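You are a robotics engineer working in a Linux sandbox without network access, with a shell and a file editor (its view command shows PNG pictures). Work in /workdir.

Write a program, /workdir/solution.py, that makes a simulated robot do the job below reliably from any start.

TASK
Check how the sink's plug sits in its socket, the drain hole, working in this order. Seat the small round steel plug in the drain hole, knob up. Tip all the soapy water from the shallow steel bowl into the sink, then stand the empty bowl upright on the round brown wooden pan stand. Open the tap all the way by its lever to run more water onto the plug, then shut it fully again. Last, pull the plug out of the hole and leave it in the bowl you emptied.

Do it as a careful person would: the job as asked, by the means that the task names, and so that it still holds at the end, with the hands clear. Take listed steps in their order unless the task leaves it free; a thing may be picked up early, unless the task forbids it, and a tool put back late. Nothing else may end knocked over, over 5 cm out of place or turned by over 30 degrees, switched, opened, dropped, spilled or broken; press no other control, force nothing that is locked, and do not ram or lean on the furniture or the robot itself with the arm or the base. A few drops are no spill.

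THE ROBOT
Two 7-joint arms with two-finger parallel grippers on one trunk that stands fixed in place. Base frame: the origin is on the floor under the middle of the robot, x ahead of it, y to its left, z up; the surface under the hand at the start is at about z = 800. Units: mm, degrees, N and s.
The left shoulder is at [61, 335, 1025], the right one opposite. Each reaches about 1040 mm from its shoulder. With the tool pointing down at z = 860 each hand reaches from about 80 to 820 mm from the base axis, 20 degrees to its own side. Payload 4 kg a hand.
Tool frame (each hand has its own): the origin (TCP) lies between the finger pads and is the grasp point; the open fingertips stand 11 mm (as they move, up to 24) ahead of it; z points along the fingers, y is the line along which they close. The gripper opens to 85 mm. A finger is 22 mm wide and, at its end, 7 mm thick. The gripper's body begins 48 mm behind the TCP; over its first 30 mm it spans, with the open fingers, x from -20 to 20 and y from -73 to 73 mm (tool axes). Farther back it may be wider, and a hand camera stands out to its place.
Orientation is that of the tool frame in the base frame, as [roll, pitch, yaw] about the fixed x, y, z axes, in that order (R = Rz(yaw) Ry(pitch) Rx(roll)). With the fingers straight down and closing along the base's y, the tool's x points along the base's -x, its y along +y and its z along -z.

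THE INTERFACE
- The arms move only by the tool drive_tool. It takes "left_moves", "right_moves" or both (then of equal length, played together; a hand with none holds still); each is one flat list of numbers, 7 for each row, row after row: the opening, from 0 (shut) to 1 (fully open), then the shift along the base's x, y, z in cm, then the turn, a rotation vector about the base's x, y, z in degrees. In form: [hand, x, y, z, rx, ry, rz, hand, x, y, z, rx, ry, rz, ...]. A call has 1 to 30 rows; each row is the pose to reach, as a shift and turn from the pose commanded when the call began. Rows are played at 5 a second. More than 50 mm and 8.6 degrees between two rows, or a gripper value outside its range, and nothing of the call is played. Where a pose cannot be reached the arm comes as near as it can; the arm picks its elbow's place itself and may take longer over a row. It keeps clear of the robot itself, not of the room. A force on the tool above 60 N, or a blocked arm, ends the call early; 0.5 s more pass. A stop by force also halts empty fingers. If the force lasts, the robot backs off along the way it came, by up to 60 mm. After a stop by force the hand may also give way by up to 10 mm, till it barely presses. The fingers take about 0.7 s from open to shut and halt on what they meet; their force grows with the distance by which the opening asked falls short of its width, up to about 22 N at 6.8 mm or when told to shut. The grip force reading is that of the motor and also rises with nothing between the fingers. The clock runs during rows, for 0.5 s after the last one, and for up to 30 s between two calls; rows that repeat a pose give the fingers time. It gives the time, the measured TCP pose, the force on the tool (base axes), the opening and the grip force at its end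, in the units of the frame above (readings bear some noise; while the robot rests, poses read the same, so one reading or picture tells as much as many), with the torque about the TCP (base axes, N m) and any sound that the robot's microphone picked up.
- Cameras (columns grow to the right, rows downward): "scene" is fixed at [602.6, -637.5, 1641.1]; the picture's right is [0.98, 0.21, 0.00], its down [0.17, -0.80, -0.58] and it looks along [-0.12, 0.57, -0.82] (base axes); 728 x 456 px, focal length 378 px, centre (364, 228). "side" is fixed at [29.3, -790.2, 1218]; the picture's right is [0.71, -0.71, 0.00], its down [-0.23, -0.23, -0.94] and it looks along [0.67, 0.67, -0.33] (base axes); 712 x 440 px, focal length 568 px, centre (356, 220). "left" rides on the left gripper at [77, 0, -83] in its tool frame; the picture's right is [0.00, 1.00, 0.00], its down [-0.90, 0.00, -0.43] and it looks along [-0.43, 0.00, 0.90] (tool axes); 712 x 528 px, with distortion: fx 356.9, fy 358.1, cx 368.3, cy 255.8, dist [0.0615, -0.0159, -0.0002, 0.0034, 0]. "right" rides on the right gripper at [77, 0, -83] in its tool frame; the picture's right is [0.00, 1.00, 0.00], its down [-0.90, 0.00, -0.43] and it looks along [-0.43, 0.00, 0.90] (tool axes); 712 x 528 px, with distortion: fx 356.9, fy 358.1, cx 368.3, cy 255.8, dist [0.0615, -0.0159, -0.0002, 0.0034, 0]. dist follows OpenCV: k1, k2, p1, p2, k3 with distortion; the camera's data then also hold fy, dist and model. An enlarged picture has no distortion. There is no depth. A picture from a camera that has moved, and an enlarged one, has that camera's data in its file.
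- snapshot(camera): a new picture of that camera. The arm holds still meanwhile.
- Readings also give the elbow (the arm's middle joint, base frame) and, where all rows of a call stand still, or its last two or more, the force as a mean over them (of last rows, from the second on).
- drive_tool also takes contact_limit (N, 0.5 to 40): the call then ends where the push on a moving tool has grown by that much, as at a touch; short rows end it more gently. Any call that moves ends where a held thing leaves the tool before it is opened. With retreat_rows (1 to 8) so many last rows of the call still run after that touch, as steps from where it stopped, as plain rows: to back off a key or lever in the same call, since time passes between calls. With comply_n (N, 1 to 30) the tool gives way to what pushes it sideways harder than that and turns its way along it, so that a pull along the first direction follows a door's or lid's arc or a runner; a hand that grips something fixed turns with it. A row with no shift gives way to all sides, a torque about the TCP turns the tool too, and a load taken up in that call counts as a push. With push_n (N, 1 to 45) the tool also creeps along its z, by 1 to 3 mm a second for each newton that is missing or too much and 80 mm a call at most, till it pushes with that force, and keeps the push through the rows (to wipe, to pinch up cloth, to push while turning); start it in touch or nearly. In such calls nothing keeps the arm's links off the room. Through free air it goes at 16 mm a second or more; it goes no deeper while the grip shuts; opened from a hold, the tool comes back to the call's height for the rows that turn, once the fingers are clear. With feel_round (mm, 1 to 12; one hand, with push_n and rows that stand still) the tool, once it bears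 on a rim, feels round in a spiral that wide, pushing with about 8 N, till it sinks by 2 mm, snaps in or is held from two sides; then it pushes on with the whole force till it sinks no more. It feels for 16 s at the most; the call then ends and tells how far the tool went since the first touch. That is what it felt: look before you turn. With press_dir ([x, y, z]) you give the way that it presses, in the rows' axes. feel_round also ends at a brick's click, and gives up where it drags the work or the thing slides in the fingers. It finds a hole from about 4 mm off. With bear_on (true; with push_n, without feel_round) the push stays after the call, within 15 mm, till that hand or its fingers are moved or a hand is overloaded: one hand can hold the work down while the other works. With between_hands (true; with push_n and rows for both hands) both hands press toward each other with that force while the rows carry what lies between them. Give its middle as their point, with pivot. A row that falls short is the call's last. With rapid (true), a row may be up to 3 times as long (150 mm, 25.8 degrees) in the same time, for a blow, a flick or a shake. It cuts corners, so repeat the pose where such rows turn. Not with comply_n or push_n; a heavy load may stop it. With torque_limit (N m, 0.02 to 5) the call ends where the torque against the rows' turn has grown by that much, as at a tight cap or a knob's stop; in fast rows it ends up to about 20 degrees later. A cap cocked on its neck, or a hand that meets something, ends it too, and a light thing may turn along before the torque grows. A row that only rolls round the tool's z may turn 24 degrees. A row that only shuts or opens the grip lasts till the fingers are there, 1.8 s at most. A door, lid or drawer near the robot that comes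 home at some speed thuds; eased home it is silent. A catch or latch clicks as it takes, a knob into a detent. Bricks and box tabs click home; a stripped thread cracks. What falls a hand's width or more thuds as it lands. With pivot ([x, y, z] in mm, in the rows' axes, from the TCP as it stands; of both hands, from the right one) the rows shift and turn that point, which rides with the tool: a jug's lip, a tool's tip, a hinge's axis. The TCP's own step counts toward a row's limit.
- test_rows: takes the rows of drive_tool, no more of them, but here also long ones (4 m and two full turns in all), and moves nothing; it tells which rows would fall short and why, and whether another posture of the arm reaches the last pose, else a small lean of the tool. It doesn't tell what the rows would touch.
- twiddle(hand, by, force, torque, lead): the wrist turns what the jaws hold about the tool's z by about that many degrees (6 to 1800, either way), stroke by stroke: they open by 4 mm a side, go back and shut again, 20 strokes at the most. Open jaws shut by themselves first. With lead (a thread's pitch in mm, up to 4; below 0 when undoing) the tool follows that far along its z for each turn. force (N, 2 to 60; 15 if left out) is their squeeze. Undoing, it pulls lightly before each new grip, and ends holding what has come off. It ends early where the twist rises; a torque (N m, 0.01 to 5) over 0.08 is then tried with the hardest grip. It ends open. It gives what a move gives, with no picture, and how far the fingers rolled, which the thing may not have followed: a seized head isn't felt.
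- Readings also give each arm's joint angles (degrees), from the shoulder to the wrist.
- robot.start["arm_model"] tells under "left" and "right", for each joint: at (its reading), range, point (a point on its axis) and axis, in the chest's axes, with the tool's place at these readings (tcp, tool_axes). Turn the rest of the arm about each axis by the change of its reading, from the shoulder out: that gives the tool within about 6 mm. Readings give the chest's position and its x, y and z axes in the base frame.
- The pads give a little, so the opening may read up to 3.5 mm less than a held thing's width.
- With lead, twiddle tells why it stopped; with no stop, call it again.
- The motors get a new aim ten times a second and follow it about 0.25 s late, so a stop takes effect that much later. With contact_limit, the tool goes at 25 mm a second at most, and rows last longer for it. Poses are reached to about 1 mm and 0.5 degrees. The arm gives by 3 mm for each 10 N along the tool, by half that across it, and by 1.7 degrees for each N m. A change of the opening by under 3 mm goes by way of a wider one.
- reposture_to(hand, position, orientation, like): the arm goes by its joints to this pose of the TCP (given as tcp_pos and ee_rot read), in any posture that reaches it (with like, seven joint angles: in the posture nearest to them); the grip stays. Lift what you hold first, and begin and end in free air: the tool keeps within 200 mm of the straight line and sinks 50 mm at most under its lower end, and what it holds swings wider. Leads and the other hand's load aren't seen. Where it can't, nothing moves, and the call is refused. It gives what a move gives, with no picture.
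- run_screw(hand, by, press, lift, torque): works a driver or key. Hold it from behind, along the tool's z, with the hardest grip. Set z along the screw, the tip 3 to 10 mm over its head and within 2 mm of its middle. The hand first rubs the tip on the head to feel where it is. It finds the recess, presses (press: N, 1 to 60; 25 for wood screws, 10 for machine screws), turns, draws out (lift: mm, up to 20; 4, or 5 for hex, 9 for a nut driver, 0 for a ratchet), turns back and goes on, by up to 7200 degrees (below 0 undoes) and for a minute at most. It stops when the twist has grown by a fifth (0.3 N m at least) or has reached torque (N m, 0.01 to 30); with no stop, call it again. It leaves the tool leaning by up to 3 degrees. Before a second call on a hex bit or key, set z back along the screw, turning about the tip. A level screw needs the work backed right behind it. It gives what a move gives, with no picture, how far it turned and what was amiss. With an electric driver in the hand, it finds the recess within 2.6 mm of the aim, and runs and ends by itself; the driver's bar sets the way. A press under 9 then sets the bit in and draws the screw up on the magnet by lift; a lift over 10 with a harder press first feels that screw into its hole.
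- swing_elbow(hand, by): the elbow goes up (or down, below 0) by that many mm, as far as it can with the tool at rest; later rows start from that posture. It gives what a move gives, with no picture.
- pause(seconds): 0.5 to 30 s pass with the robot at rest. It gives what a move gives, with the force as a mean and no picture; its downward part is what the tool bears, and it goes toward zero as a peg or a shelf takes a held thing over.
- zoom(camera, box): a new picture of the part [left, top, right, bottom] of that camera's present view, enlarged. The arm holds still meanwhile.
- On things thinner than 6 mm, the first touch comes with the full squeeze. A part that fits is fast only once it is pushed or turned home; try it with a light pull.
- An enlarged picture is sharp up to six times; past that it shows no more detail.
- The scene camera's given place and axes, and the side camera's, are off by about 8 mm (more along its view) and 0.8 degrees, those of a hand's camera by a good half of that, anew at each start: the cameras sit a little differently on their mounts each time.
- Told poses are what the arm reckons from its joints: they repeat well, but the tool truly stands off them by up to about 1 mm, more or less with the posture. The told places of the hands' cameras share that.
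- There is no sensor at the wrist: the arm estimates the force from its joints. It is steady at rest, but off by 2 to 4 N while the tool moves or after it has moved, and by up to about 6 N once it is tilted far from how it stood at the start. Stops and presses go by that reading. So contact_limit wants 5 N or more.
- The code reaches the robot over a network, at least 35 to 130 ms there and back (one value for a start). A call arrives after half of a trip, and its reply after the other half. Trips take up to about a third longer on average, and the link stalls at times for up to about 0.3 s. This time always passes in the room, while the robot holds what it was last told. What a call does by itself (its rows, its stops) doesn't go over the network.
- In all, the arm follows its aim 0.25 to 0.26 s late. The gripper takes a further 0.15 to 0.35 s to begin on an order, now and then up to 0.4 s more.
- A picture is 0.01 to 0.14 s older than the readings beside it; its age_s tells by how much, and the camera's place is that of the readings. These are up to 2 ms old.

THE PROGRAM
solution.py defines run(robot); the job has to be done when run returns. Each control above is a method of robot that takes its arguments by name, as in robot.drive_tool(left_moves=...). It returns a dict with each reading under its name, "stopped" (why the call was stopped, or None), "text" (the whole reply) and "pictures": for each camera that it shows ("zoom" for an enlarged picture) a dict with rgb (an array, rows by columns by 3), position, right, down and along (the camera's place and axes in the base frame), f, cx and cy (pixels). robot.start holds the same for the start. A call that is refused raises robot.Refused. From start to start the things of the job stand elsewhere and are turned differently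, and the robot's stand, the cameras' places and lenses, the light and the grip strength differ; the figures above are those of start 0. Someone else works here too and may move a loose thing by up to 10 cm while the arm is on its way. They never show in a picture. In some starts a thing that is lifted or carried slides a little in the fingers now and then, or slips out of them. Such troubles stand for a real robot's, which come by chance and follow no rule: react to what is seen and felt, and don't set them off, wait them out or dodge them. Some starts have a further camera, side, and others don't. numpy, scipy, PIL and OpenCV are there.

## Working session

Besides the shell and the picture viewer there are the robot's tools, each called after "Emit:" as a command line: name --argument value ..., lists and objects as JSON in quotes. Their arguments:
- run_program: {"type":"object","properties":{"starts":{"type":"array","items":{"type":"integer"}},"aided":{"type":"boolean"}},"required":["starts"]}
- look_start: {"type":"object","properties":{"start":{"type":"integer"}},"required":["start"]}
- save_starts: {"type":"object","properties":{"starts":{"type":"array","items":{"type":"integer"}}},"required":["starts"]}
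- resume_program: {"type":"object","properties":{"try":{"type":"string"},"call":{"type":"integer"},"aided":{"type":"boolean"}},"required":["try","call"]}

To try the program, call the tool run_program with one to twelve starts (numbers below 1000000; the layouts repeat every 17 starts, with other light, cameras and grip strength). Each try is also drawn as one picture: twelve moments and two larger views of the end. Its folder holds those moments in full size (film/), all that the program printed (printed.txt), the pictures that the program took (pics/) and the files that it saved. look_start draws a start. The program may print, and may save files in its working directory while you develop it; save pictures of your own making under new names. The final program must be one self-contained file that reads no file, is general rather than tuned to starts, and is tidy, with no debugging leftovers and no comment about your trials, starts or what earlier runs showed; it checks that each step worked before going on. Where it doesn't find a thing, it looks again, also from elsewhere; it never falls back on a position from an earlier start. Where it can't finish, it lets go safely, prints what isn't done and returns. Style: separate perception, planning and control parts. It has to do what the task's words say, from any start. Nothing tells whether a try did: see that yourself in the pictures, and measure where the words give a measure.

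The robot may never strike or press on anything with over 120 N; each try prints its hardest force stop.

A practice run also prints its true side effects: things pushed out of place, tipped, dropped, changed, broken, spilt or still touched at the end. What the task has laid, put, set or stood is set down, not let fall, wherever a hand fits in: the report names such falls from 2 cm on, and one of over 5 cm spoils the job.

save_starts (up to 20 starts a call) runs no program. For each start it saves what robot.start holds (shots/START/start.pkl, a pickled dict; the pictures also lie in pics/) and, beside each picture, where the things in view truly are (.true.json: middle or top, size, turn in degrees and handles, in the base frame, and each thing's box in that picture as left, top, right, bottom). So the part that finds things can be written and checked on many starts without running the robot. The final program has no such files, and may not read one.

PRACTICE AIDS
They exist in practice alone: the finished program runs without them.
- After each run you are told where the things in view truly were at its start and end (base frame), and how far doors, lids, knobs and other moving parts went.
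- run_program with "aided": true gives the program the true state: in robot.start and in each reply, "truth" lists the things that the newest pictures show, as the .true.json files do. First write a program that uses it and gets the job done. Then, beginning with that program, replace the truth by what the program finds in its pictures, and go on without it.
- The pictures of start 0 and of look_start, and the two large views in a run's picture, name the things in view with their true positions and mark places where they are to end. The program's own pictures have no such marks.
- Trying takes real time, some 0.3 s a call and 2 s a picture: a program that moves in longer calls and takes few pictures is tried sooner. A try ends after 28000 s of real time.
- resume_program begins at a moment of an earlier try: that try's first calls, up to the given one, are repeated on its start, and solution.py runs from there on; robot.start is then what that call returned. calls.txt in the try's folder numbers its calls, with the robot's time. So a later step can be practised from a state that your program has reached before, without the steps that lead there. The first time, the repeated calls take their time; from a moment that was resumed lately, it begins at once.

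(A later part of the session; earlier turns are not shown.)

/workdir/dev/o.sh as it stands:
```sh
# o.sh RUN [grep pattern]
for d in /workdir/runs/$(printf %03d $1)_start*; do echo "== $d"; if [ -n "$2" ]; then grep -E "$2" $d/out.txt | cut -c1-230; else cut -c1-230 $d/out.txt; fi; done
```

Emit:
run_program --starts '[33,32,34,35,36,37,38,39,43,45,46,47]' --aided true

```text
start 33: the program ran to its end; ended at 367 s after 189 calls; force stops 0; side effects: none; picture: runs/021_start33/film.png
truly, at the start (base frame, mm): plug middle [392.0, 357.0, 813.0], turned 161.0 degrees; kitchen sink plug hole top [623.0, 0.0, 630.0], turned -90.0 degrees; steel bowl of soapy water middle [411.0, -404.0, 829.0], turned 169.0 degrees; sink bowl middle [594.0, 0.0, 642.0], turned -90.0 degrees; wooden pan stand middle [747.0, -354.0, 807.0], turned 152.0 degrees; tap lever middle [828.0, -60.0, 872.0], turned to 0.0 degrees (shut 0.0, open 40.0); tap spout middle [750.0, 0.0, 1072.0], turned to 0.0 degrees (shut 0.0, open 60.0); washing-up liquid middle [718.0, 390.0, 912.0], turned -90.0 degrees
truly, at the end (base frame, mm): plug middle [625.0, 0.0, 643.0], turned 47.0 degrees; kitchen sink plug hole top [623.0, 0.0, 630.0], turned -90.0 degrees; steel bowl of soapy water middle [411.0, -404.0, 829.0], turned 169.0 degrees; sink bowl middle [594.0, 0.0, 642.0], turned -90.0 degrees; wooden pan stand middle [747.0, -354.0, 807.0], turned 152.0 degrees; tap lever middle [828.0, -60.0, 872.0], turned to 0.0 degrees (shut 0.0, open 40.0); washing-up liquid middle [718.0, 390.0, 912.0], turned -90.0 degrees; tap spout middle [750.0, 0.0, 1072.0], turned to 0.0 degrees (shut 0.0, open 60.0)
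truly, parts that move: tap lever turns from 0 (shut) to 40 (open) degrees: 0 at the start, 0 to 0 on the way, 0 at the end; tap spout turns from 0 (shut) to 60 (open) degrees: 0 at the start, 0 to 0 on the way, 0 at the end; kitchen scale tare button slides from 0 (shut) to 2 (open) mm: -0 at the start, -0 to -0 on the way, -0 at the end
Trouble in the step 'tip the bowl out and stand it on the pan stand': the arm has no safe way there
Trouble in the step 'tip the bowl out and stand it on the pan stand': the arm has no safe way there
Trouble in the step 'tip the bowl out and stand it on the pan stand': the arm has no safe way there
Trouble in the step 'tip the bowl out and stand it on the pan stand': the arm has no safe way there
Trouble in the step 'tip the bowl out and stand it on the pan stand': the arm has no safe way there
Trouble in the step 'tip the bowl out and stand it on the pan stand': the arm has no safe way there
Trouble in the step 'tip the bowl out and stand it on the pan stand': the arm has no safe way there
Trouble in the step 'tip the bowl out and stand it on the pan stand': the arm has no safe way there
Not done: tip the bowl out and stand it on the pan stand; open the tap fully and shut it again; pull the plug and leave it in the bowl; leave the bowl on the pan stand, the hands clear

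start 32: the program ran to its end; ended at 1061 s after 612 calls; force stops 0; side effects: none; picture: runs/021_start32/film.png
truly, at the start (base frame, mm): plug middle [525.0, 388.0, 813.0], turned 56.0 degrees; kitchen sink plug hole top [673.0, 0.0, 630.0], turned -90.0 degrees; steel bowl of soapy water middle [438.0, -353.0, 829.0], turned 44.0 degrees; sink bowl middle [644.0, 0.0, 642.0], turned -90.0 degrees; wooden pan stand middle [682.0, -381.0, 807.0], turned -146.0 degrees; tap lever middle [878.0, -60.0, 872.0], turned to 0.0 degrees (shut 0.0, open 40.0); tap spout middle [800.0, 0.0, 1072.0], turned to 0.0 degrees (shut 0.0, open 60.0)
truly, at the end (base frame, mm): plug middle [674.0, -1.0, 643.0], turned 21.0 degrees; kitchen sink plug hole top [673.0, 0.0, 630.0], turned -90.0 degrees; steel bowl of soapy water middle [685.0, -382.0, 842.0], turned -31.0 degrees; sink bowl middle [644.0, 0.0, 642.0], turned -90.0 degrees; wooden pan stand middle [693.0, -388.0, 806.0], turned -152.0 degrees; tap lever middle [878.0, -60.0, 872.0], turned to 0.3 degrees (shut 0.0, open 40.0); tap spout middle [800.0, 0.0, 1072.0], turned to -0.0 degrees (shut 0.0, open 60.0); washing-up liquid middle [830.0, 434.0, 912.0], turned -90.0 degrees
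truly, parts that move: tap lever turns from 0 (shut) to 40 (open) degrees: 0 at the start, 0 to 40 on the way, 0.3 at the end; tap spout turns from 0 (shut) to 60 (open) degrees: 0 at the start, 0 to 0 on the way, -0 at the end; kitchen scale tare button slides from 0 (shut) to 2 (open) mm: -0 at the start, -0 to -0 on the way, -0 at the end; dial turns from 0 (shut) to 355 (open) degrees: 0 at the start, 0 to 0 on the way, 0 at the end
Trouble in the step 'seat the plug in the drain': the plug slipped out of the fingers
While getting clear: the left arm fell short (stopped in row 12 (left hand): the arm was blocked (upper arm on something outside); the commanded pose is now the measured one)
Trouble in the step 'seat the plug in the drain': the plug slipped out of the fingers
Trouble in the step 'open the tap fully and shut it again': the lever did not go all the way
Trouble in the step 'pull the plug and leave it in the bowl': the plug is nowhere to be seen
Trouble in the step 'pull the plug and leave it in the bowl': the plug is nowhere to be seen
Trouble in the step 'pull the plug and leave it in the bowl': the plug is nowhere to be seen
Trouble in the step 'pull the plug and leave it in the bowl': the plug is nowhere to be seen
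Trouble in the step 'pull the plug and leave it in the bowl': the plug is nowhere to be seen
Trouble in the step 'pull the plug and leave it in the bowl': the plug is nowhere to be seen
Trouble in the step 'pull the plug and leave it in the bowl': the plug is nowhere to be seen
Trouble in the step 'pull the plug and leave it in the bowl': the plug is nowhere to be seen
Not done: pull the plug and leave it in the bowl; leave the bowl on the pan stand, the hands clear

start 34: the program ran to its end; ended at 253 s after 130 calls; force stops 0; side effects: none; picture: runs/021_start34/film.png
truly, at the start (base frame, mm): plug middle [605.0, 317.0, 813.0], turned -127.0 degrees; kitchen sink plug hole top [623.0, 0.0, 630.0], turned -90.0 degrees; steel bowl of soapy water middle [480.0, -390.0, 829.0], turned 43.0 degrees; sink bowl middle [594.0, 0.0, 642.0], turned -90.0 degrees; wooden pan stand middle [739.0, -367.0, 807.0], turned 80.0 degrees; tap lever middle [828.0, -60.0, 872.0], turned to 0.0 degrees (shut 0.0, open 40.0); tap spout middle [750.0, 0.0, 1072.0], turned to 0.0 degrees (shut 0.0, open 60.0)
truly, at the end (base frame, mm): plug middle [740.0, -367.0, 830.0], turned 179.0 degrees; kitchen sink plug hole top [623.0, 0.0, 630.0], turned -90.0 degrees; steel bowl of soapy water middle [739.0, -367.0, 842.0], turned -14.0 degrees; sink bowl middle [594.0, 0.0, 642.0], turned -90.0 degrees; wooden pan stand middle [739.0, -367.0, 807.0], turned 80.0 degrees; tap lever middle [828.0, -60.0, 872.0], turned to -0.0 degrees (shut 0.0, open 40.0); tap spout middle [750.0, 0.0, 1072.0], turned to -0.0 degrees (shut 0.0, open 60.0); washing-up liquid middle [875.0, 390.0, 912.0], turned -90.0 degrees
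truly, parts that move: tap lever turns from 0 (shut) to 40 (open) degrees: 0 at the start, 0 to 40 on the way, -0 at the end; tap spout turns from 0 (shut) to 60 (open) degrees: 0 at the start, 0 to 0 on the way, -0 at the end; kitchen scale tare button slides from 0 (shut) to 2 (open) mm: -0 at the start, -0 to -0 on the way, -0 at the end; dial turns from 0 (shut) to 355 (open) degrees: 0 at the start, 0 to 0 on the way, 0 at the end
The job is done.

start 35: the program ran to its end; ended at 318 s after 156 calls; force stops 0; side effects: none; picture: runs/021_start35/film.png
truly, at the start (base frame, mm): plug middle [295.0, 402.0, 813.0], turned -4.0 degrees; kitchen sink plug hole top [573.0, 0.0, 630.0], turned -90.0 degrees; steel bowl of soapy water middle [331.0, -368.0, 829.0], turned 125.0 degrees; sink bowl middle [544.0, 0.0, 642.0], turned -90.0 degrees; wooden pan stand middle [684.0, -406.0, 807.0], turned 11.0 degrees; tap lever middle [778.0, -60.0, 872.0], turned to 0.0 degrees (shut 0.0, open 40.0); tap spout middle [700.0, 0.0, 1072.0], turned to 0.0 degrees (shut 0.0, open 60.0)
truly, at the end (base frame, mm): plug middle [683.0, -405.0, 830.0], turned -174.0 degrees; kitchen sink plug hole top [573.0, 0.0, 630.0], turned -90.0 degrees; steel bowl of soapy water middle [684.0, -404.0, 842.0], turned 41.0 degrees; sink bowl middle [544.0, 0.0, 642.0], turned -90.0 degrees; wooden pan stand middle [684.0, -406.0, 806.0], turned 11.0 degrees; tap lever middle [778.0, -60.0, 872.0], turned to -0.0 degrees (shut 0.0, open 40.0); tap spout middle [700.0, 0.0, 1072.0], turned to -0.0 degrees (shut 0.0, open 60.0); washing-up liquid middle [730.0, 442.0, 912.0], turned -90.0 degrees
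truly, parts that move: tap lever turns from 0 (shut) to 40 (open) degrees: 0 at the start, 0 to 40 on the way, -0 at the end; tap spout turns from 0 (shut) to 60 (open) degrees: 0 at the start, 0 to 0 on the way, -0 at the end; kitchen scale tare button slides from 0 (shut) to 2 (open) mm: -0 at the start, -0 to -0 on the way, -0 at the end; dial turns from 0 (shut) to 355 (open) degrees: 0 at the start, 0 to 0 on the way, 0 at the end
The job is done.

start 36: the program ran to its end; ended at 271 s after 139 calls; force stops 0; side effects: none; picture: runs/021_start36/film.png
truly, at the start (base frame, mm): plug middle [445.0, 420.0, 813.0], turned -86.0 degrees; kitchen sink plug hole top [623.0, 0.0, 630.0], turned -90.0 degrees; steel bowl of soapy water middle [528.0, -359.0, 829.0], turned -102.0 degrees; sink bowl middle [594.0, 0.0, 642.0], turned -90.0 degrees; wooden pan stand middle [825.0, -363.0, 807.0], turned -169.0 degrees; tap lever middle [828.0, -60.0, 872.0], turned to 0.0 degrees (shut 0.0, open 40.0); tap spout middle [750.0, 0.0, 1072.0], turned to 0.0 degrees (shut 0.0, open 60.0)
truly, at the end (base frame, mm): plug middle [804.0, -362.0, 830.0], turned 160.0 degrees; kitchen sink plug hole top [623.0, 0.0, 630.0], turned -90.0 degrees; steel bowl of soapy water middle [808.0, -363.0, 842.0], turned -159.0 degrees; sink bowl middle [594.0, 0.0, 642.0], turned -90.0 degrees; wooden pan stand middle [825.0, -363.0, 807.0], turned -169.0 degrees; tap lever middle [828.0, -60.0, 872.0], turned to -0.0 degrees (shut 0.0, open 40.0); tap spout middle [750.0, 0.0, 1072.0], turned to 0.0 degrees (shut 0.0, open 60.0); washing-up liquid middle [780.0, 435.0, 912.0], turned -90.0 degrees
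truly, parts that move: tap lever turns from 0 (shut) to 40 (open) degrees: 0 at the start, 0 to 40 on the way, -0 at the end; tap spout turns from 0 (shut) to 60 (open) degrees: 0 at the start, 0 to 0 on the way, 0 at the end; kitchen scale tare button slides from 0 (shut) to 2 (open) mm: -0 at the start, -0 to -0 on the way, -0 at the end; dial turns from 0 (shut) to 355 (open) degrees: 0 at the start, 0 to 0 on the way, 0 at the end
The job is done.

start 37: the program ran to its end; ended at 258 s after 123 calls; force stops 0; side effects: none; picture: runs/021_start37/film.png
truly, at the start (base frame, mm): plug middle [461.0, 455.0, 813.0], turned 117.0 degrees; kitchen sink plug hole top [723.0, 0.0, 630.0], turned -90.0 degrees; steel bowl of soapy water middle [486.0, -415.0, 829.0], turned 95.0 degrees; sink bowl middle [694.0, 0.0, 642.0], turned -90.0 degrees; wooden pan stand middle [704.0, -412.0, 807.0], turned -126.0 degrees; tap lever middle [928.0, -60.0, 872.0], turned to 0.0 degrees (shut 0.0, open 40.0); kitchen scale middle [570.0, -630.0, 809.0], turned -90.0 degrees; kitchen scale tare button middle [484.0, -685.0, 819.0], slid to -0.0 (shut 0.0, open 2.0)
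truly, at the end (base frame, mm): plug middle [703.0, -412.0, 830.0], turned 18.0 degrees; kitchen sink plug hole top [723.0, 0.0, 630.0], turned -90.0 degrees; steel bowl of soapy water middle [703.0, -412.0, 842.0], turned 41.0 degrees; sink bowl middle [694.0, 0.0, 642.0], turned -90.0 degrees; wooden pan stand middle [704.0, -412.0, 806.0], turned -126.0 degrees; tap lever middle [928.0, -60.0, 872.0], turned to 0.0 degrees (shut 0.0, open 40.0); washing-up liquid middle [825.0, 390.0, 912.0], turned -90.0 degrees; tap spout middle [850.0, 0.0, 1072.0], turned to -0.0 degrees (shut 0.0, open 60.0)
truly, parts that move: tap lever turns from 0 (shut) to 40 (open) degrees: 0 at the start, 0 to 40 on the way, 0 at the end; kitchen scale tare button slides from 0 (shut) to 2 (open) mm: -0 at the start, -0 to -0 on the way, -0 at the end; tap spout turns from 0 (shut) to 60 (open) degrees: 0 at the start, 0 to 0 on the way, -0 at the end; dial turns from 0 (shut) to 355 (open) degrees: 0 at the start, 0 to 0 on the way, 0 at the end
The job is done.

start 38: the program ran to its end; ended at 298 s after 150 calls; force stops 0; side effects: none; picture: runs/021_start38/film.png
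truly, at the start (base frame, mm): plug middle [523.0, 457.0, 813.0], turned -101.0 degrees; kitchen sink plug hole top [723.0, 0.0, 630.0], turned -90.0 degrees; steel bowl of soapy water middle [609.0, -400.0, 829.0], turned -93.0 degrees; sink bowl middle [694.0, 0.0, 642.0], turned -90.0 degrees; wooden pan stand middle [867.0, -385.0, 807.0], turned -69.0 degrees; tap lever middle [928.0, -60.0, 872.0], turned to 0.0 degrees (shut 0.0, open 40.0); kitchen scale middle [570.0, -630.0, 809.0], turned -90.0 degrees
truly, at the end (base frame, mm): plug middle [864.0, -383.0, 830.0], turned 162.0 degrees; kitchen sink plug hole top [723.0, 0.0, 630.0], turned -90.0 degrees; steel bowl of soapy water middle [866.0, -382.0, 842.0], turned -148.0 degrees; sink bowl middle [694.0, 0.0, 642.0], turned -90.0 degrees; wooden pan stand middle [867.0, -385.0, 807.0], turned -69.0 degrees; tap lever middle [928.0, -60.0, 872.0], turned to -0.0 degrees (shut 0.0, open 40.0); tap spout middle [850.0, 0.0, 1072.0], turned to -0.0 degrees (shut 0.0, open 60.0); washing-up liquid middle [909.0, 390.0, 912.0], turned -90.0 degrees
truly, parts that move: tap lever turns from 0 (shut) to 40 (open) degrees: 0 at the start, 0 to 40 on the way, -0 at the end; tap spout turns from 0 (shut) to 60 (open) degrees: 0 at the start, 0 to 0 on the way, -0 at the end; dial turns from 0 (shut) to 355 (open) degrees: 0 at the start, 0 to 0 on the way, 0 at the end
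Trouble in the step 'seat the plug in the drain': the plug slipped out of the fingers
The job is done.

start 39: the program ran to its end; ended at 305 s after 153 calls; force stops 0; side effects: none; picture: runs/021_start39/film.png
truly, at the start (base frame, mm): plug middle [610.0, 327.0, 813.0], turned 8.0 degrees; kitchen sink plug hole top [573.0, 0.0, 630.0], turned -90.0 degrees; steel bowl of soapy water middle [352.0, -386.0, 829.0], turned -168.0 degrees; sink bowl middle [544.0, 0.0, 642.0], turned -90.0 degrees; wooden pan stand middle [742.0, -361.0, 807.0], turned -115.0 degrees; tap lever middle [778.0, -60.0, 872.0], turned to 0.0 degrees (shut 0.0, open 40.0); tap spout middle [700.0, 0.0, 1072.0], turned to 0.0 degrees (shut 0.0, open 60.0)
truly, at the end (base frame, mm): plug middle [744.0, -359.0, 830.0], turned -53.0 degrees; kitchen sink plug hole top [573.0, 0.0, 630.0], turned -90.0 degrees; steel bowl of soapy water middle [742.0, -359.0, 842.0], turned 109.0 degrees; sink bowl middle [544.0, 0.0, 642.0], turned -90.0 degrees; wooden pan stand middle [742.0, -361.0, 807.0], turned -115.0 degrees; tap lever middle [778.0, -60.0, 872.0], turned to 0.1 degrees (shut 0.0, open 40.0); tap spout middle [700.0, 0.0, 1072.0], turned to 0.0 degrees (shut 0.0, open 60.0); washing-up liquid middle [770.0, 390.0, 912.0], turned -90.0 degrees
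truly, parts that move: tap lever turns from 0 (shut) to 40 (open) degrees: 0 at the start, 0 to 40 on the way, 0.1 at the end; tap spout turns from 0 (shut) to 60 (open) degrees: 0 at the start, 0 to 0 on the way, 0 at the end; kitchen scale tare button slides from 0 (shut) to 2 (open) mm: -0 at the start, -0 to -0 on the way, -0 at the end; dial turns from 0 (shut) to 355 (open) degrees: 0 at the start, 0 to 0 on the way, 0 at the end
Trouble in the step 'seat the plug in the drain': the fingers missed the plug
The job is done.

start 43: the program ran to its end; ended at 792 s after 454 calls; force stops 0; side effects: none; picture: runs/021_start43/film.png
truly, at the start (base frame, mm): plug middle [457.0, 386.0, 813.0], turned -2.0 degrees; kitchen sink plug hole top [623.0, 0.0, 630.0], turned -90.0 degrees; steel bowl of soapy water middle [391.0, -397.0, 829.0], turned -100.0 degrees; sink bowl middle [594.0, 0.0, 642.0], turned -90.0 degrees; wooden pan stand middle [679.0, -416.0, 807.0], turned -25.0 degrees; tap lever middle [828.0, -60.0, 872.0], turned to 0.0 degrees (shut 0.0, open 40.0); tap spout middle [750.0, 0.0, 1072.0], turned to 0.0 degrees (shut 0.0, open 60.0); kitchen scale middle [470.0, -630.0, 809.0], turned -90.0 degrees
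truly, at the end (base frame, mm): plug middle [624.0, -1.0, 643.0], turned -102.0 degrees; kitchen sink plug hole top [623.0, 0.0, 630.0], turned -90.0 degrees; steel bowl of soapy water middle [664.0, -505.0, 850.0], turned -157.0 degrees; sink bowl middle [594.0, 0.0, 642.0], turned -90.0 degrees; wooden pan stand middle [679.0, -416.0, 807.0], turned -25.0 degrees; tap lever middle [828.0, -60.0, 872.0], turned to 0.0 degrees (shut 0.0, open 40.0); washing-up liquid middle [711.0, 390.0, 912.0], turned -90.0 degrees; tap spout middle [750.0, 0.0, 1072.0], turned to 0.0 degrees (shut 0.0, open 60.0)
truly, parts that move: tap lever turns from 0 (shut) to 40 (open) degrees: 0 at the start, 0 to 0 on the way, 0 at the end; tap spout turns from 0 (shut) to 60 (open) degrees: 0 at the start, 0 to 0 on the way, 0 at the end; kitchen scale tare button slides from 0 (shut) to 2 (open) mm: -0 at the start, -0 to -0 on the way, -0 at the end; dial turns from 0 (shut) to 355 (open) degrees: 0 at the start, 0 to 0 on the way, 0 at the end
Trouble in the step 'tip the bowl out and stand it on the pan stand': the bowl is nowhere to be seen
Trouble in the step 'tip the bowl out and stand it on the pan stand': the bowl is nowhere to be seen
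Trouble in the step 'tip the bowl out and stand it on the pan stand': the bowl is nowhere to be seen
Trouble in the step 'tip the bowl out and stand it on the pan stand': the bowl is nowhere to be seen
Trouble in the step 'tip the bowl out and stand it on the pan stand': the bowl is nowhere to be seen
Trouble in the step 'tip the bowl out and stand it on the pan stand': the bowl is nowhere to be seen
Trouble in the step 'tip the bowl out and stand it on the pan stand': the bowl is nowhere to be seen
Trouble in the step 'tip the bowl out and stand it on the pan stand': the bowl is nowhere to be seen
Not done: tip the bowl out and stand it on the pan stand; open the tap fully and shut it again; pull the plug and leave it in the bowl; leave the bowl on the pan stand, the hands clear

start 45: the program ran to its end; ended at 390 s after 208 calls; force stops 0; side effects: none; picture: runs/021_start45/film.png
truly, at the start (base frame, mm): plug middle [587.0, 414.0, 813.0], turned -164.0 degrees; kitchen sink plug hole top [573.0, 0.0, 630.0], turned -90.0 degrees; steel bowl of soapy water middle [389.0, -348.0, 829.0], turned 68.0 degrees; sink bowl middle [544.0, 0.0, 642.0], turned -90.0 degrees; wooden pan stand middle [686.0, -397.0, 807.0], turned 82.0 degrees; tap lever middle [778.0, -60.0, 872.0], turned to 0.0 degrees (shut 0.0, open 40.0); tap spout middle [700.0, 0.0, 1072.0], turned to 0.0 degrees (shut 0.0, open 60.0)
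truly, at the end (base frame, mm): plug middle [573.0, 0.0, 643.0], turned 142.0 degrees; kitchen sink plug hole top [573.0, 0.0, 630.0], turned -90.0 degrees; steel bowl of soapy water middle [389.0, -348.0, 829.0], turned 68.0 degrees; sink bowl middle [544.0, 0.0, 642.0], turned -90.0 degrees; wooden pan stand middle [686.0, -397.0, 807.0], turned 82.0 degrees; tap lever middle [778.0, -60.0, 872.0], turned to 0.0 degrees (shut 0.0, open 40.0); tap spout middle [700.0, 0.0, 1072.0], turned to 0.0 degrees (shut 0.0, open 60.0); washing-up liquid middle [821.0, 390.0, 912.0], turned -90.0 degrees
truly, parts that move: tap lever turns from 0 (shut) to 40 (open) degrees: 0 at the start, 0 to 0 on the way, 0 at the end; tap spout turns from 0 (shut) to 60 (open) degrees: 0 at the start, 0 to 0 on the way, 0 at the end; kitchen scale tare button slides from 0 (shut) to 2 (open) mm: -0 at the start, -0 to -0 on the way, -0 at the end
Trouble in the step 'tip the bowl out and stand it on the pan stand': the arm has no safe way there
Trouble in the step 'tip the bowl out and stand it on the pan stand': the arm has no safe way there
Trouble in the step 'tip the bowl out and stand it on the pan stand': the arm has no safe way there
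Trouble in the step 'tip the bowl out and stand it on the pan stand': the arm has no safe way there
Trouble in the step 'tip the bowl out and stand it on the pan stand': the arm has no safe way there
Trouble in the step 'tip the bowl out and stand it on the pan stand': the arm has no safe way there
Trouble in the step 'tip the bowl out and stand it on the pan stand': the arm has no safe way there
Trouble in the step 'tip the bowl out and stand it on the pan stand': the arm has no safe way there
Not done: tip the bowl out and stand it on the pan stand; open the tap fully and shut it again; pull the plug and leave it in the bowl; leave the bowl on the pan stand, the hands clear

start 46: the program ran to its end; ended at 354 s after 194 calls; force stops 0; side effects: none; picture: runs/021_start46/film.png
truly, at the start (base frame, mm): plug middle [508.0, 304.0, 813.0], turned -12.0 degrees; kitchen sink plug hole top [623.0, 0.0, 630.0], turned -90.0 degrees; steel bowl of soapy water middle [441.0, -362.0, 829.0], turned 9.0 degrees; sink bowl middle [594.0, 0.0, 642.0], turned -90.0 degrees; wooden pan stand middle [682.0, -425.0, 807.0], turned 7.0 degrees; tap lever middle [828.0, -60.0, 872.0], turned to 0.0 degrees (shut 0.0, open 40.0); tap spout middle [750.0, 0.0, 1072.0], turned to 0.0 degrees (shut 0.0, open 60.0)
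truly, at the end (base frame, mm): plug middle [624.0, -1.0, 643.0], turned -25.0 degrees; kitchen sink plug hole top [623.0, 0.0, 630.0], turned -90.0 degrees; steel bowl of soapy water middle [441.0, -362.0, 829.0], turned 9.0 degrees; sink bowl middle [594.0, 0.0, 642.0], turned -90.0 degrees; wooden pan stand middle [682.0, -425.0, 807.0], turned 7.0 degrees; tap lever middle [828.0, -60.0, 872.0], turned to 0.0 degrees (shut 0.0, open 40.0); tap spout middle [750.0, 0.0, 1072.0], turned to 0.0 degrees (shut 0.0, open 60.0); washing-up liquid middle [830.0, 390.0, 912.0], turned -90.0 degrees
truly, parts that move: tap lever turns from 0 (shut) to 40 (open) degrees: 0 at the start, 0 to 0 on the way, 0 at the end; tap spout turns from 0 (shut) to 60 (open) degrees: 0 at the start, 0 to 0 on the way, 0 at the end; kitchen scale tare button slides from 0 (shut) to 2 (open) mm: -0 at the start, -0 to -0 on the way, -0 at the end
Trouble in the step 'tip the bowl out and stand it on the pan stand': the arm has no safe way there
Trouble in the step 'tip the bowl out and stand it on the pan stand': the arm has no safe way there
Trouble in the step 'tip the bowl out and stand it on the pan stand': the arm has no safe way there
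Trouble in the step 'tip the bowl out and stand it on the pan stand': the arm has no safe way there
Trouble in the step 'tip the bowl out and stand it on the pan stand': the arm has no safe way there
Trouble in the step 'tip the bowl out and stand it on the pan stand': the arm has no safe way there
Trouble in the step 'tip the bowl out and stand it on the pan stand': the arm has no safe way there
Trouble in the step 'tip the bowl out and stand it on the pan stand': the arm has no safe way there
Not done: tip the bowl out and stand it on the pan stand; open the tap fully and shut it again; pull the plug and leave it in the bowl; leave the bowl on the pan stand, the hands clear

start 47: the program ran to its end; ended at 290 s after 147 calls; force stops 0; side effects: none; picture: runs/021_start47/film.png
truly, at the start (base frame, mm): plug middle [621.0, 410.0, 813.0], turned -129.0 degrees; kitchen sink plug hole top [623.0, 0.0, 630.0], turned -90.0 degrees; steel bowl of soapy water middle [466.0, -361.0, 829.0], turned 77.0 degrees; sink bowl middle [594.0, 0.0, 642.0], turned -90.0 degrees; wooden pan stand middle [733.0, -393.0, 807.0], turned -164.0 degrees; tap lever middle [828.0, -60.0, 872.0], turned to 0.0 degrees (shut 0.0, open 40.0); tap spout middle [750.0, 0.0, 1072.0], turned to 0.0 degrees (shut 0.0, open 60.0)
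truly, at the end (base frame, mm): plug middle [730.0, -391.0, 830.0], turned 177.0 degrees; kitchen sink plug hole top [623.0, 0.0, 630.0], turned -90.0 degrees; steel bowl of soapy water middle [731.0, -392.0, 842.0], turned 21.0 degrees; sink bowl middle [594.0, 0.0, 642.0], turned -90.0 degrees; wooden pan stand middle [733.0, -393.0, 806.0], turned -164.0 degrees; tap lever middle [828.0, -60.0, 872.0], turned to 0.3 degrees (shut 0.0, open 40.0); tap spout middle [750.0, 0.0, 1072.0], turned to -0.0 degrees (shut 0.0, open 60.0); washing-up liquid middle [780.0, 440.0, 912.0], turned -90.0 degrees
truly, parts that move: tap lever turns from 0 (shut) to 40 (open) degrees: 0 at the start, 0 to 40 on the way, 0.3 at the end; tap spout turns from 0 (shut) to 60 (open) degrees: 0 at the start, 0 to 0 on the way, -0 at the end; kitchen scale tare button slides from 0 (shut) to 2 (open) mm: -0 at the start, -0 to -0 on the way, -0 at the end; dial turns from 0 (shut) to 355 (open) degrees: 0 at the start, 0 to 0 on the way, 0 at the end
Trouble in the step 'seat the plug in the drain': the plug slipped out of the fingers
The job is done.
```

```bash
cd /workdir; sh dev/o.sh 21 'DEV' | awk '/^==/{n=0;print;next} n++<7' | cut -c1-230
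```

```text
== /workdir/runs/021_start32
[12] DEV swing survey [ 3.7  8.9  0.  86.2 -0.6 60.   1.5] [ 7.1  8.9  4.  86.2 -1.6 60.2  2.3]
[24] DEV swing survey [ 3.7  8.9  0.  86.1 -0.6 60.   1.5] [ 0.9  9.  -3.4 86.   0.3 59.9  0.9]
[77] DEV glide take_plug [-14.2 -11.1   0.9 128.  -16.4  29.1  25.7] [  -6.2   12.8    7.2  138.2 -128.2   10.4  137.2] [   0.7   13.1   14.6  138.6 -126.7   11.7  135.2]
[169] DEV glide  [   5.    24.4   20.2  136.4 -137.9   21.   144.8] [ -39.8   15.5  -34.5  129.9 -105.9   -4.4  114.9] [ -35.9   15.   -29.8  129.7 -116.4   -3.   125.2]
[187] DEV swing basin_views [ 24.6  33.8   0.  108.7 -71.2   5.6  78.5] [ 23.5  33.9  -1.5 108.5 -66.4   5.3  73.9]
[235] DEV glide take_plug [-14.2 -12.2   0.7 128.8 -15.9  29.2  25.1] [  -4.4   12.1    9.3  139.4 -128.1   11.   137.3] [  -0.2   12.1   14.2  139.7 -125.9   12.3  135.1]
[281] DEV swing take_bowl [-32.6  -1.2   0.  118.9 -33.5  68.5 124. ] [-25.   -1.3   7.5 119.  -33.3  68.4 123.8]
== /workdir/runs/021_start33
[46] DEV swing survey [ 4.2  2.9  0.  93.  -0.4 59.1  0.9] [10.9  2.7  7.4 93.3 -1.4 58.8  1.9]
[66] DEV swing survey [ 4.2  3.   0.  92.9 -0.4 59.1  0.9] [ 9.3  2.8  5.5 93.  -1.  59.3  1.5]
[126] DEV swing seat_plug [ 4.1  3.2  0.  92.4 -0.4 59.4  1. ] [-1.1  3.2 -5.7 92.4  0.3 59.2  0. ]
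[140] DEV swing take_bowl [-44.2   0.3   0.  117.5 -31.   73.9 133.3] [-18.4  -0.5  26.  118.4 -31.   73.8 133.4]
[156] DEV swing  [ 4.3  3.   0.  92.6 -0.4 59.4  0.8] [10.2  2.7  6.2 93.  -0.7 59.2  1.5]
[170] DEV swing take_bowl [-44.1   0.2   0.  117.6 -31.1  73.8 133.2] [-17.3  -0.5  26.8 118.2 -30.7  73.9 133.1]
[186] DEV swing  [ 4.3  3.   0.  92.6 -0.4 59.4  0.8] [10.8  2.9  7.  92.7 -1.2 59.5  1.4]
== /workdir/runs/021_start34
[11] DEV swing survey [ 3.6  1.8  0.  94.1 -0.7 59.   1.6] [14.2  1.6 10.8 94.5 -1.  59.   2. ]
[43] DEV swing survey [ 3.5  2.9  0.  93.  -0.7 59.1  1.7] [ 6.4  2.8  3.2 93.1 -1.3 59.2  2.3]
[62] DEV swing survey [ 4.9  3.   0.  92.9 -0.  59.1  0.1] [ 8.5  2.9  4.  92.9 -0.7 59.3  0.7]
[72] DEV swing take_plug [ 26.   -1.1  30.  119.8 -13.4  26.4  21.2] [  1.6  -0.4   5.7 119.2 -14.6  26.4  22.1]
[214] DEV swing basin_views [  26.6   30.2    0.   117.1 -120.     5.9  127.2] [  27.8   30.2    1.6  117.1 -115.9    6.6  122.9]
[252] DEV swing rest_view [ 4.3  2.8  0.  92.9 -0.4 59.3  0.9] [ 7.1  2.6  3.1 93.2 -0.8 59.   1.5]
== /workdir/runs/021_start35
[47] DEV swing survey [  5.   -4.1   0.  100.    0.   59.2   0. ] [ 10.1  -4.3   4.8 100.1   0.4  59.2  -0.6]
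[68] DEV swing survey [  5.1  -4.1   0.  100.    0.   59.1  -0.1] [10.3 -4.2  5.1 99.9  0.2 59.5 -0.1]
[142] DEV swing seat_plug [ 4.9 -3.7  0.  99.3 -0.  59.5  0.1] [-0.2 -3.7 -5.  99.1 -0.2 59.4  0.1]
[159] DEV swing take_bowl [-75.8   3.9 -30.  114.3 -18.6  86.  157.9] [-72.2   3.8 -26.1 114.2 -18.8  86.3 157.9]
[171] DEV glide take_bowl [-70.3  30.2 -29.1 132.9 -12.5  42.  160.5] [-76.1  28.4 -31.8 133.4 -15.   43.9 166.1] [-80.   30.5 -38.6 132.7  -9.4  43.7 158. ]
[239] DEV glide turn_lever [-26.9  96.7 -69.5 109.7  29.2 -58.5  87.9] [-14.6  54.4 -49.3  88.8 -65.2 -10.3 102.9] [-15.5  55.  -52.3  89.3 -68.1 -13.3 108.5]
[276] DEV swing take_plug [  28.6   26.4    0.   125.3 -142.3    9.2  150.5] [  31.6   26.3    4.1  125.4 -134.    10.5  141.7]
== /workdir/runs/021_start36
[12] DEV swing survey [ 3.6  2.3  0.  93.6 -0.7 59.1  1.6] [ 7.7  2.3  4.6 93.7 -1.3 59.   2.1]
[24] DEV swing survey [ 5.   2.4  0.  93.5 -0.  59.1  0.1] [-1.3  2.7 -6.6 93.1  0.5 59.4 -0.4]
[44] DEV swing survey [ 5.   2.4  0.  93.5 -0.  59.1  0. ] [ 9.9  2.3  5.2 93.6 -0.3 59.2  0.3]
[64] DEV swing survey [ 3.6  2.4  0.  93.6 -0.7 59.1  1.7] [10.2  2.3  7.3 93.4 -1.5 59.5  2.6]
[66] DEV swing rest_view [ 4.1  3.   0.  92.6 -0.4 59.4  1. ] [ 9.4  2.9  5.6 92.6 -0.7 59.6  1.3]
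[121] DEV swing rest_view [ 4.3  2.7  0.  92.9 -0.4 59.4  0.8] [10.7  2.8  6.9 92.7 -1.1 59.8  1.7]
[232] DEV swing basin_views [  26.5   30.1    0.   117.  -118.3    6.   125.7] [  27.3   30.2    1.3  117.  -114.9    6.9  122.4]
== /workdir/runs/021_start37
[96] DEV glide seat_plug [  16.    25.5   12.6  132.6   81.4   26.5 -138.3] [  23.9   64.9   -7.4   81.8  108.6    8.9 -108.9] [ 37.4  65.1  16.6  82.3  73.1  -7.7 -88.3]
[225] DEV swing take_plug [ 42.9  40.   30.  101.2 -79.4  22.7  77. ] [ 41.3  39.6  27.1 100.9 -76.1  20.7  74.3]
== /workdir/runs/021_start38
[75] DEV swing take_plug [ 17.6   6.1   0.  112.   41.6  57.3 -93.8] [ 20.7   6.    3.7 112.   40.9  57.  -92.8]
[125] DEV swing take_plug [ 14.9  -2.8   0.  121.3  23.5  29.1 -36.6] [ 19.5  -2.9   4.1 121.3  24.6  29.5 -37.9]
== /workdir/runs/021_start39
[23] DEV swing survey [  5.1  -4.7   0.  100.4   0.   59.2  -0.1] [  1.8  -4.7  -3.  100.5  -0.2  58.9   0.1]
[45] DEV swing survey [ 5.  -4.1  0.  99.9  0.  59.2 -0. ] [ 9.8 -4.2  4.8 99.7  0.1 59.6  0. ]
[65] DEV swing survey [ 5.  -4.1  0.  99.9  0.  59.2  0. ] [  9.6  -4.4   4.3 100.1   0.4  59.1  -0.5]
[74] DEV swing take_plug [ 24.6  -0.7  30.  119.4 -14.2  26.5  22.1] [  5.7  -0.2  11.  118.9 -14.5  26.4  21.9]
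[149] DEV swing take_bowl [-73.8   7.7 -30.  110.7 -17.7  85.5 155.4] [-69.    7.2 -24.9 110.7 -18.1  85.8 155.9]
[161] DEV glide take_bowl [-66.8  31.7 -25.8 128.2 -13.   45.  160.6] [-72.3  29.6 -28.5 129.  -15.7  46.4 166.1] [-76.7  31.5 -35.3 128.8 -10.9  45.8 159.6]
[228] DEV glide turn_lever [-26.1  97.6 -68.  109.4  32.5 -61.2  88.6] [-15.   54.6 -50.2  89.1 -64.6 -11.  102.7] [-15.6  54.9 -52.2  89.4 -69.8 -12.9 110.3]
== /workdir/runs/021_start43
[13] DEV swing survey [ 5.6  3.   0.  92.9  0.3 59.1 -0.7] [ 9.   2.8  3.6 93.1  0.  59.  -0.5]
[46] DEV swing survey [ 5.6  3.   0.  92.9  0.3 59.1 -0.7] [12.1  2.7  6.9 93.2 -0.3 59.  -0.4]
[66] DEV swing survey [ 2.9  2.9  0.  93.1 -1.1 59.1  2.5] [ 9.   2.6  6.6 93.2 -1.7 59.1  3.2]
[68] DEV swing rest_view [ 4.3  3.   0.  92.7 -0.3 59.3  0.8] [11.3  2.8  7.4 93.  -0.9 59.2  1.1]
[124] DEV swing seat_plug [ 4.3  3.   0.  92.7 -0.3 59.3  0.8] [-0.8  3.3 -5.5 92.3  0.2 59.6  0.5]
[125] DEV swing rest_view [ 4.2  2.8  0.  92.9 -0.4 59.3  1. ] [ 9.8  2.7  6.  93.  -0.9 59.3  1.5]
[141] DEV swing take_bowl [-73.6   6.1 -30.  112.3 -23.9  79.8 143.4] [-70.6   5.7 -26.7 112.4 -24.2  79.8 143.6]
== /workdir/runs/021_start45
[24] DEV swing survey [ 5.  -4.1  0.  99.9  0.  59.2 -0. ] [ 1.2 -4.2 -3.5 99.9 -0.4 59.1  0.1]
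[46] DEV swing survey [  5.   -4.2   0.  100.   -0.   59.2   0. ] [ 10.5  -4.3   5.1 100.    0.6  59.2  -0.7]
[67] DEV swing survey [ 5.  -4.1  0.  99.9  0.  59.2 -0. ] [ 10.4  -4.5   4.8 100.3   0.9  58.9  -0.9]
[77] DEV swing take_plug [  0.6  -1.4   0.  120.   23.5  28.9 -36.5] [  4.9  -1.5   4.6 120.1  22.8  28.9 -35.4]
[126] DEV swing seat_plug [ 5.  -3.9  0.  99.4 -0.  59.4 -0. ] [10.8 -4.1  5.3 99.6  0.7 59.3 -0.8]
[143] DEV swing take_bowl [-68.8   0.9 -30.  117.1 -27.9  78.  140.7] [-26.   -0.3  12.8 118.  -28.1  78.2 140.5]
[176] DEV swing take_bowl [-68.9   1.  -30.  117.  -27.9  78.  140.8] [-27.2  -0.5  11.8 118.2 -28.2  78.1 141. ]
== /workdir/runs/021_start46
[13] DEV swing survey [ 4.9  3.   0.  92.9 -0.  59.1  0.1] [10.1  2.7  5.5 93.1 -0.3 59.   0.5]
[23] DEV swing survey [ 3.5  2.9  0.  93.  -0.7 59.1  1.7] [-1.1  3.1 -4.9 92.6 -0.5 59.4  1.5]
[44] DEV swing survey [ 4.2  2.9  0.  93.  -0.4 59.1  0.9] [10.3  2.7  6.5 93.2 -0.8 59.1  1.4]
[64] DEV swing survey [ 4.2  3.   0.  92.9 -0.4 59.1  0.9] [11.3  2.6  7.6 93.3 -1.1 59.   1.3]
[76] DEV swing take_plug [-10.7   1.    0.  118.2 -35.3  35.2  59.1] [ -0.1   0.6  10.7 118.6 -35.4  35.   59. ]
[128] DEV swing seat_plug [ 4.5  3.2  0.  92.9 -0.2 59.   0.6] [10.8  2.8  6.9 93.4 -1.1 58.6  1.4]
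[141] DEV swing take_bowl [-34.4   0.    0.  118.3 -33.3  68.9 125.8] [-11.   -0.6  23.4 118.8 -33.   69.  125.7]
== /workdir/runs/021_start47
[12] DEV swing survey [ 3.5  3.4  0.  92.4 -0.7 59.2  1.8] [-1.   3.6 -4.8 92.3 -0.3 59.1  1.4]
[46] DEV swing survey [ 4.9  3.   0.  92.9 -0.  59.1  0.1] [ 9.2  2.8  4.8 93.2 -0.6 58.9  1. ]
[65] DEV swing survey [ 3.5  2.9  0.  93.  -0.7 59.1  1.7] [ 9.8  2.7  6.6 93.1 -1.1 59.3  2.1]
[75] DEV swing take_plug [  0.4   3.1   0.  115.5  22.1  28.6 -34.3] [  9.    3.    8.9 115.6  21.3  28.5 -33.2]
[97] DEV swing  [ 4.3  2.9  0.  92.7 -0.4 59.4  0.8] [ 0.   3.2 -4.6 92.3  0.1 59.6  0.5]
[106] DEV swing take_plug [ 20.7  -0.3  30.  119.  -14.8  26.6  22.7] [ -8.5   0.6   0.7 118.  -14.8  27.   22.5]
[138] DEV swing seat_plug [ 4.3  2.9  0.  92.7 -0.4 59.4  0.8] [10.7  2.7  6.8 93.1 -0.7 59.1  1.3]
```

```bash
cd /workdir; grep -v "drain_state\|bottle" runs/021_start32/out.txt | cut -c1-190 | sed -n '4,75p'
```

```text
[43] choose_with_posture survey ((53.0), ([  4.3,  24.9,   0. , 112.4, -75.5,  33.2, 111.6])) cpu 0.0
[60] survey_sink [673.7   0.  631.8] -0.2 [2.2 5.8 4.3 0.1 0.  0.4] [ 1.2  1.8 -7.   0.  -0.5  0.5]
[62] plug_on_counter [525.2 387.3 801.8] err [ 0.2 -0.7  1.8]
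[62] choose_with_posture take_plug (((1.4448909668856489), 1.0), ([-15.1, -11.2,   0. , 128.1, -16.7,  28.9,  25.8])) cpu 5.5
[77] DEV glide take_plug [-14.2 -11.1   0.9 128.  -16.4  29.1  25.7] [  -6.2   12.8    7.2  138.2 -128.2   10.4  137.2] [   0.7   13.1   14.6  138.6 -126.7   11.7  135.2]
[77] plug_on_counter [525.2 387.7 801.8] err [ 0.2 -0.3  1.8]
[85] choose seat_plug -53.702065557122296 cpu 0.1
[87] !! STOP seat_plug stopped in row 7 (left hand): the held thing left the tool; the commanded pose is now the measured one [542.0, 317.0, 867.0] [1.7, -1.5, -0.2] 0.0
[89] !! Trouble in the step 'seat the plug in the drain': the plug slipped out of the fingers
[89] choose  0 cpu 0.0
[92] !! STOP  stopped in row 12 (left hand): the arm was blocked (upper arm on something outside); the commanded pose is now the measured one [541.2, 317.9, 931.4] [1.8, -1.4, 0.7] 44.0
[92] !! TEXT  ['the left upper arm leant on something, up to 23 N']
[92] !! While getting clear: the left arm fell short (stopped in row 12 (left hand): the arm was blocked (upper arm on something outside); the commanded pose is now the measured one)
[94] !! TEXT rest_view ['the left upper arm leant on something, up to 5 N']
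[100] plug_on_counter None 
[100] plug_on_counter None 
[100] choose_with_posture basin_views ((-33.702065557122296), ([ 24.6,  33.8,   0. , 108.7, -71.2,   5.6,  78.5])) cpu 0.6
[108] plug_on_drain None 
[108] plug_in_basin None 
[108] plug_on_counter None 
[108] choose_with_posture close_views ((0.0), ([ 33.2,  18.8,   0. , 115.1,  29.8,  27.9, -57.5])) cpu 0.0
[119] plug_on_drain None 
[119] plug_in_basin None 
[119] plug_on_counter None 
[119] choose_with_posture close_views ((0.0), ([ 20.4,  32. ,   0. ,  92.1,  15.6,  33.2, -31.8])) cpu 0.0
[122] plug_on_drain None 
[122] plug_in_basin None 
[122] plug_on_counter None 
[127] choose_with_posture close_views ((0.0), ([ 33.4,  18.9,   0. , 115.1,  29.7,  28. , -57.6])) cpu 0.0
[132] plug_on_drain None 
[132] plug_in_basin None 
[132] plug_on_counter None 
[132] choose_with_posture close_views ((0.0), ([ 20.5,  31.9,   0. ,  92.3,  15.7,  33.1, -32. ])) cpu 0.0
[135] plug_on_drain None 
[135] plug_in_basin None 
[135] plug_on_counter None 
[140] choose_with_posture close_views ((0.0), ([ -0.6, -11.7,   0. , 113.1,  -0.3,  53.6,   0.7])) cpu 0.0
[142] plug_on_counter [522.2 385.  801.8] err [-0.8 -1.   1.8]
[142] choose_with_posture take_plug (((1.2013756834200802), 1.0), ([-15. , -11.7,   0. , 128.5, -16.8,  29.1,  26. ])) cpu 5.7
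[156] plug_on_counter [522.9 385.6 801.8] err [-0.1 -0.4  1.8]
[166] !! Trouble in the step 'seat the plug in the drain': the plug slipped out of the fingers
[166] choose  0 cpu 0.0
[169] DEV glide  [   5.    24.4   20.2  136.4 -137.9   21.   144.8] [ -39.8   15.5  -34.5  129.9 -105.9   -4.4  114.9] [ -35.9   15.   -29.8  129.7 -116.4   -3.   125.2]
[179] plug_on_counter None 
[179] plug_on_counter None 
[179] choose_with_posture basin_views ((-33.702065557122296), ([ 24.6,  33.8,   0. , 108.7, -71.2,   5.6,  78.5])) cpu 0.6
[187] DEV swing basin_views [ 24.6  33.8   0.  108.7 -71.2   5.6  78.5] [ 23.5  33.9  -1.5 108.5 -66.4   5.3  73.9]
[187] plug_on_drain None 
[187] plug_in_basin None 
[187] plug_on_counter None 
[187] choose_with_posture close_views ((0.0), ([ 33.2,  18.8,   0. , 115.1,  29.8,  27.9, -57.5])) cpu 0.0
[198] plug_on_drain None 
[198] plug_in_basin None 
[198] plug_on_counter None 
[198] choose_with_posture close_views ((0.0), ([ 20.4,  32. ,   0. ,  92.1,  15.6,  33.2, -31.8])) cpu 0.0
[202] plug_on_drain None 
[202] plug_in_basin None 
[202] plug_on_counter None 
[206] choose_with_posture close_views ((0.0), ([ 33.4,  18.9,   0. , 115.1,  29.7,  28. , -57.6])) cpu 0.0
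[211] plug_on_drain None 
[211] plug_in_basin None 
[211] plug_on_counter None 
[211] choose_with_posture close_views ((0.0), ([ 20.5,  31.9,   0. ,  92.3,  15.7,  33.1, -32. ])) cpu 0.0
[214] plug_on_drain None 
[214] plug_in_basin None 
[214] plug_on_counter None 
[218] choose_with_posture close_views ((0.0), ([ -0.6, -11.7,   0. , 113.1,  -0.3,  53.6,   0.7])) cpu 0.0
[221] plug_on_counter [518.2 385.2 801.8] err [-0.8 -0.8  1.8]
[221] choose_with_posture take_plug (((1.275704368165088), 1.0), ([-15.3, -12.3,   0. , 128.9, -16.9,  29.3,  26.2])) cpu 5.4
[235] DEV glide take_plug [-14.2 -12.2   0.7 128.8 -15.9  29.2  25.1] [  -4.4   12.1    9.3  139.4 -128.1   11.   137.3] [  -0.2   12.1   14.2  139.7 -125.9   12.3  135.1]
[235] plug_on_counter [518.9 385.6 801.8] err [-0.1 -0.4  1.8]
[243] choose seat_plug -53.702065557122296 cpu 0.1
```

```bash
cd /workdir; grep -v "bottle\|DEV swing" runs/021_start32/out.txt | cut -c1-190 | awk -F'[][]' '$2>243 && $2<470' | head -80
```

```text
[254] stop seat_plug  [670.5, 4.8, 670.0] [0.3, -0.2, 1.1] 20.0
[258] drain_state covered 
[258] plug_on_drain [674.5  -0.3 631.8] err [0.5 0.7 1.8]
[258] drain_middle [673.4  -0.4 631.8] err [ 0.4 -0.4  1.8]
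[268] bowl_at [ 437.9 -352.1  801.8] err [-0.1  0.9  1.8]
[268] stand_on_counter [ 681.  -379.7  801.8] err [-1.   1.3  1.8]
[268] drain_state covered 
[268] choose_with_posture take_bowl ((75.0), ([-32.6,  -1.2,   0. , 118.9, -33.5,  68.5, 124. ])) cpu 2.2
[283] DEV glide take_bowl [-25.   -1.3   7.5 119.  -33.3  68.4 123.8] [-25.9   8.4   7.5 130.5 -41.9  52.4 139.9] [-32.7   8.6   0.2 130.4 -41.2  51.7 139.4]
[283] bowl_at [ 436.6 -353.2  801.8] err [-1.4 -0.2  1.8]
[283] choose take_bowl 90.0 cpu 0.2
[293] choose pour -20.0 cpu 0.1
[299] weigh pour 2.0 
[308] weigh pour 0.6 
[316] weigh pour 0.5 
[325] weigh pour -0.4 
[332] weigh pour 0.5 
[332] choose put_bowl 20.0 cpu 0.0
[338] stop put_bowl  [654.0, -308.8, 871.2] [1.5, 0.1, -0.2] 5.2
[339] stop put_bowl  [653.4, -308.8, 869.8] [1.8, 1.1, 0.2] 5.2
[344] bowl_at [ 684.1 -379.4  814.8] err [-0.9  2.6  1.8]
[344] stand_beside_bowl None 
[349] bowl_at [ 683.3 -379.6  814.8] err [-1.7  2.4  1.8]
[349] stand_beside_bowl None 
[349] drain_state covered 
[349] choose_with_posture run_tap (35.0, ([-11.8,  41.9, -30. ,  81. , -29.4,  15.6,  55.8])) cpu 0.1
[366] turn_lever run_tap False 
[366] stream_fit 0.5437356528041459 
[372] stop turn_lever  [872.5, -68.1, 936.4] [-0.4, 1.0, 1.7] 11.2
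[372] turn_lever run_tap True 
[382] !! Trouble in the step 'open the tap fully and shut it again': the lever did not go all the way
[382] drain_state covered 
[382] choose_with_posture run_tap (35.0, ([-12.1,  41.4, -30. ,  83.6, -38.4,  12.9,  65.5])) cpu 0.2
[400] stop turn_lever  [814.3, -69.6, 915.4] [0.2, -1.2, 4.5] 14.0
[400] turn_lever run_tap True 
[400] stream_fit 0.4329965333657193 
[406] stop turn_lever  [879.4, -63.6, 940.4] [2.5, 2.1, 1.1] 11.2
[406] turn_lever run_tap True 
[415] stream_fit -0.007055573935117917 
[415] bowl_at [ 683.9 -379.7  814.8] err [-1.1  2.3  1.8]
[415] stand_beside_bowl None 
[415] choose_with_posture basin_views ((33.464781110926154), ([ 24.8,  33.8,   0. , 108.7, -70.6,   5.4,  77.5])) cpu 0.6
[423] drain_state covered 
[423] plug_on_drain None 
[423] plug_in_basin None 
[423] plug_on_counter None 
[430] plug_on_counter None 
[430] plug_on_counter None 
[430] choose_with_posture bowl_views ((10.0), ([-10.8,  25. ,   0. ,  96.3, -27.2,  27.2,  41.6])) cpu 0.0
[435] plug_in_bowl None 
[435] plug_on_counter None 
[435] choose_with_posture basin_views ((33.464781110926154), ([ 24.8,  33.8,   0. , 108.7, -70.6,   5.4,  77.5])) cpu 0.6
[440] drain_state covered 
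[440] plug_on_drain None 
[440] plug_in_basin None 
[440] plug_on_counter None 
[440] choose_with_posture close_views ((0.0), ([ 33.4,  18.9,   0. , 115.1,  29.7,  28. , -57.6])) cpu 0.0
[452] drain_state covered 
[452] plug_on_drain None 
[452] plug_in_basin None 
[452] plug_on_counter None 
[452] choose_with_posture close_views ((0.0), ([ 20.5,  31.9,   0. ,  92.3,  15.7,  33.1, -32. ])) cpu 0.0
[455] drain_state covered 
[455] plug_on_drain None 
[455] plug_in_basin None 
[455] plug_in_bowl None 
[455] plug_on_counter None 
[460] choose_with_posture close_views ((0.0), ([ 33.2,  18.8,   0. , 115.1,  29.8,  27.9, -57.5])) cpu 0.0
[465] drain_state covered 
[465] plug_on_drain None 
[465] plug_in_basin None 
[465] plug_on_counter None 
[465] choose_with_posture close_views ((0.0), ([ 20.4,  32. ,   0. ,  92.1,  15.6,  33.2, -31.8])) cpu 0.0
[468] drain_state covered 
[468] plug_on_drain None 
[468] plug_in_basin None 
[468] plug_on_counter None 
```

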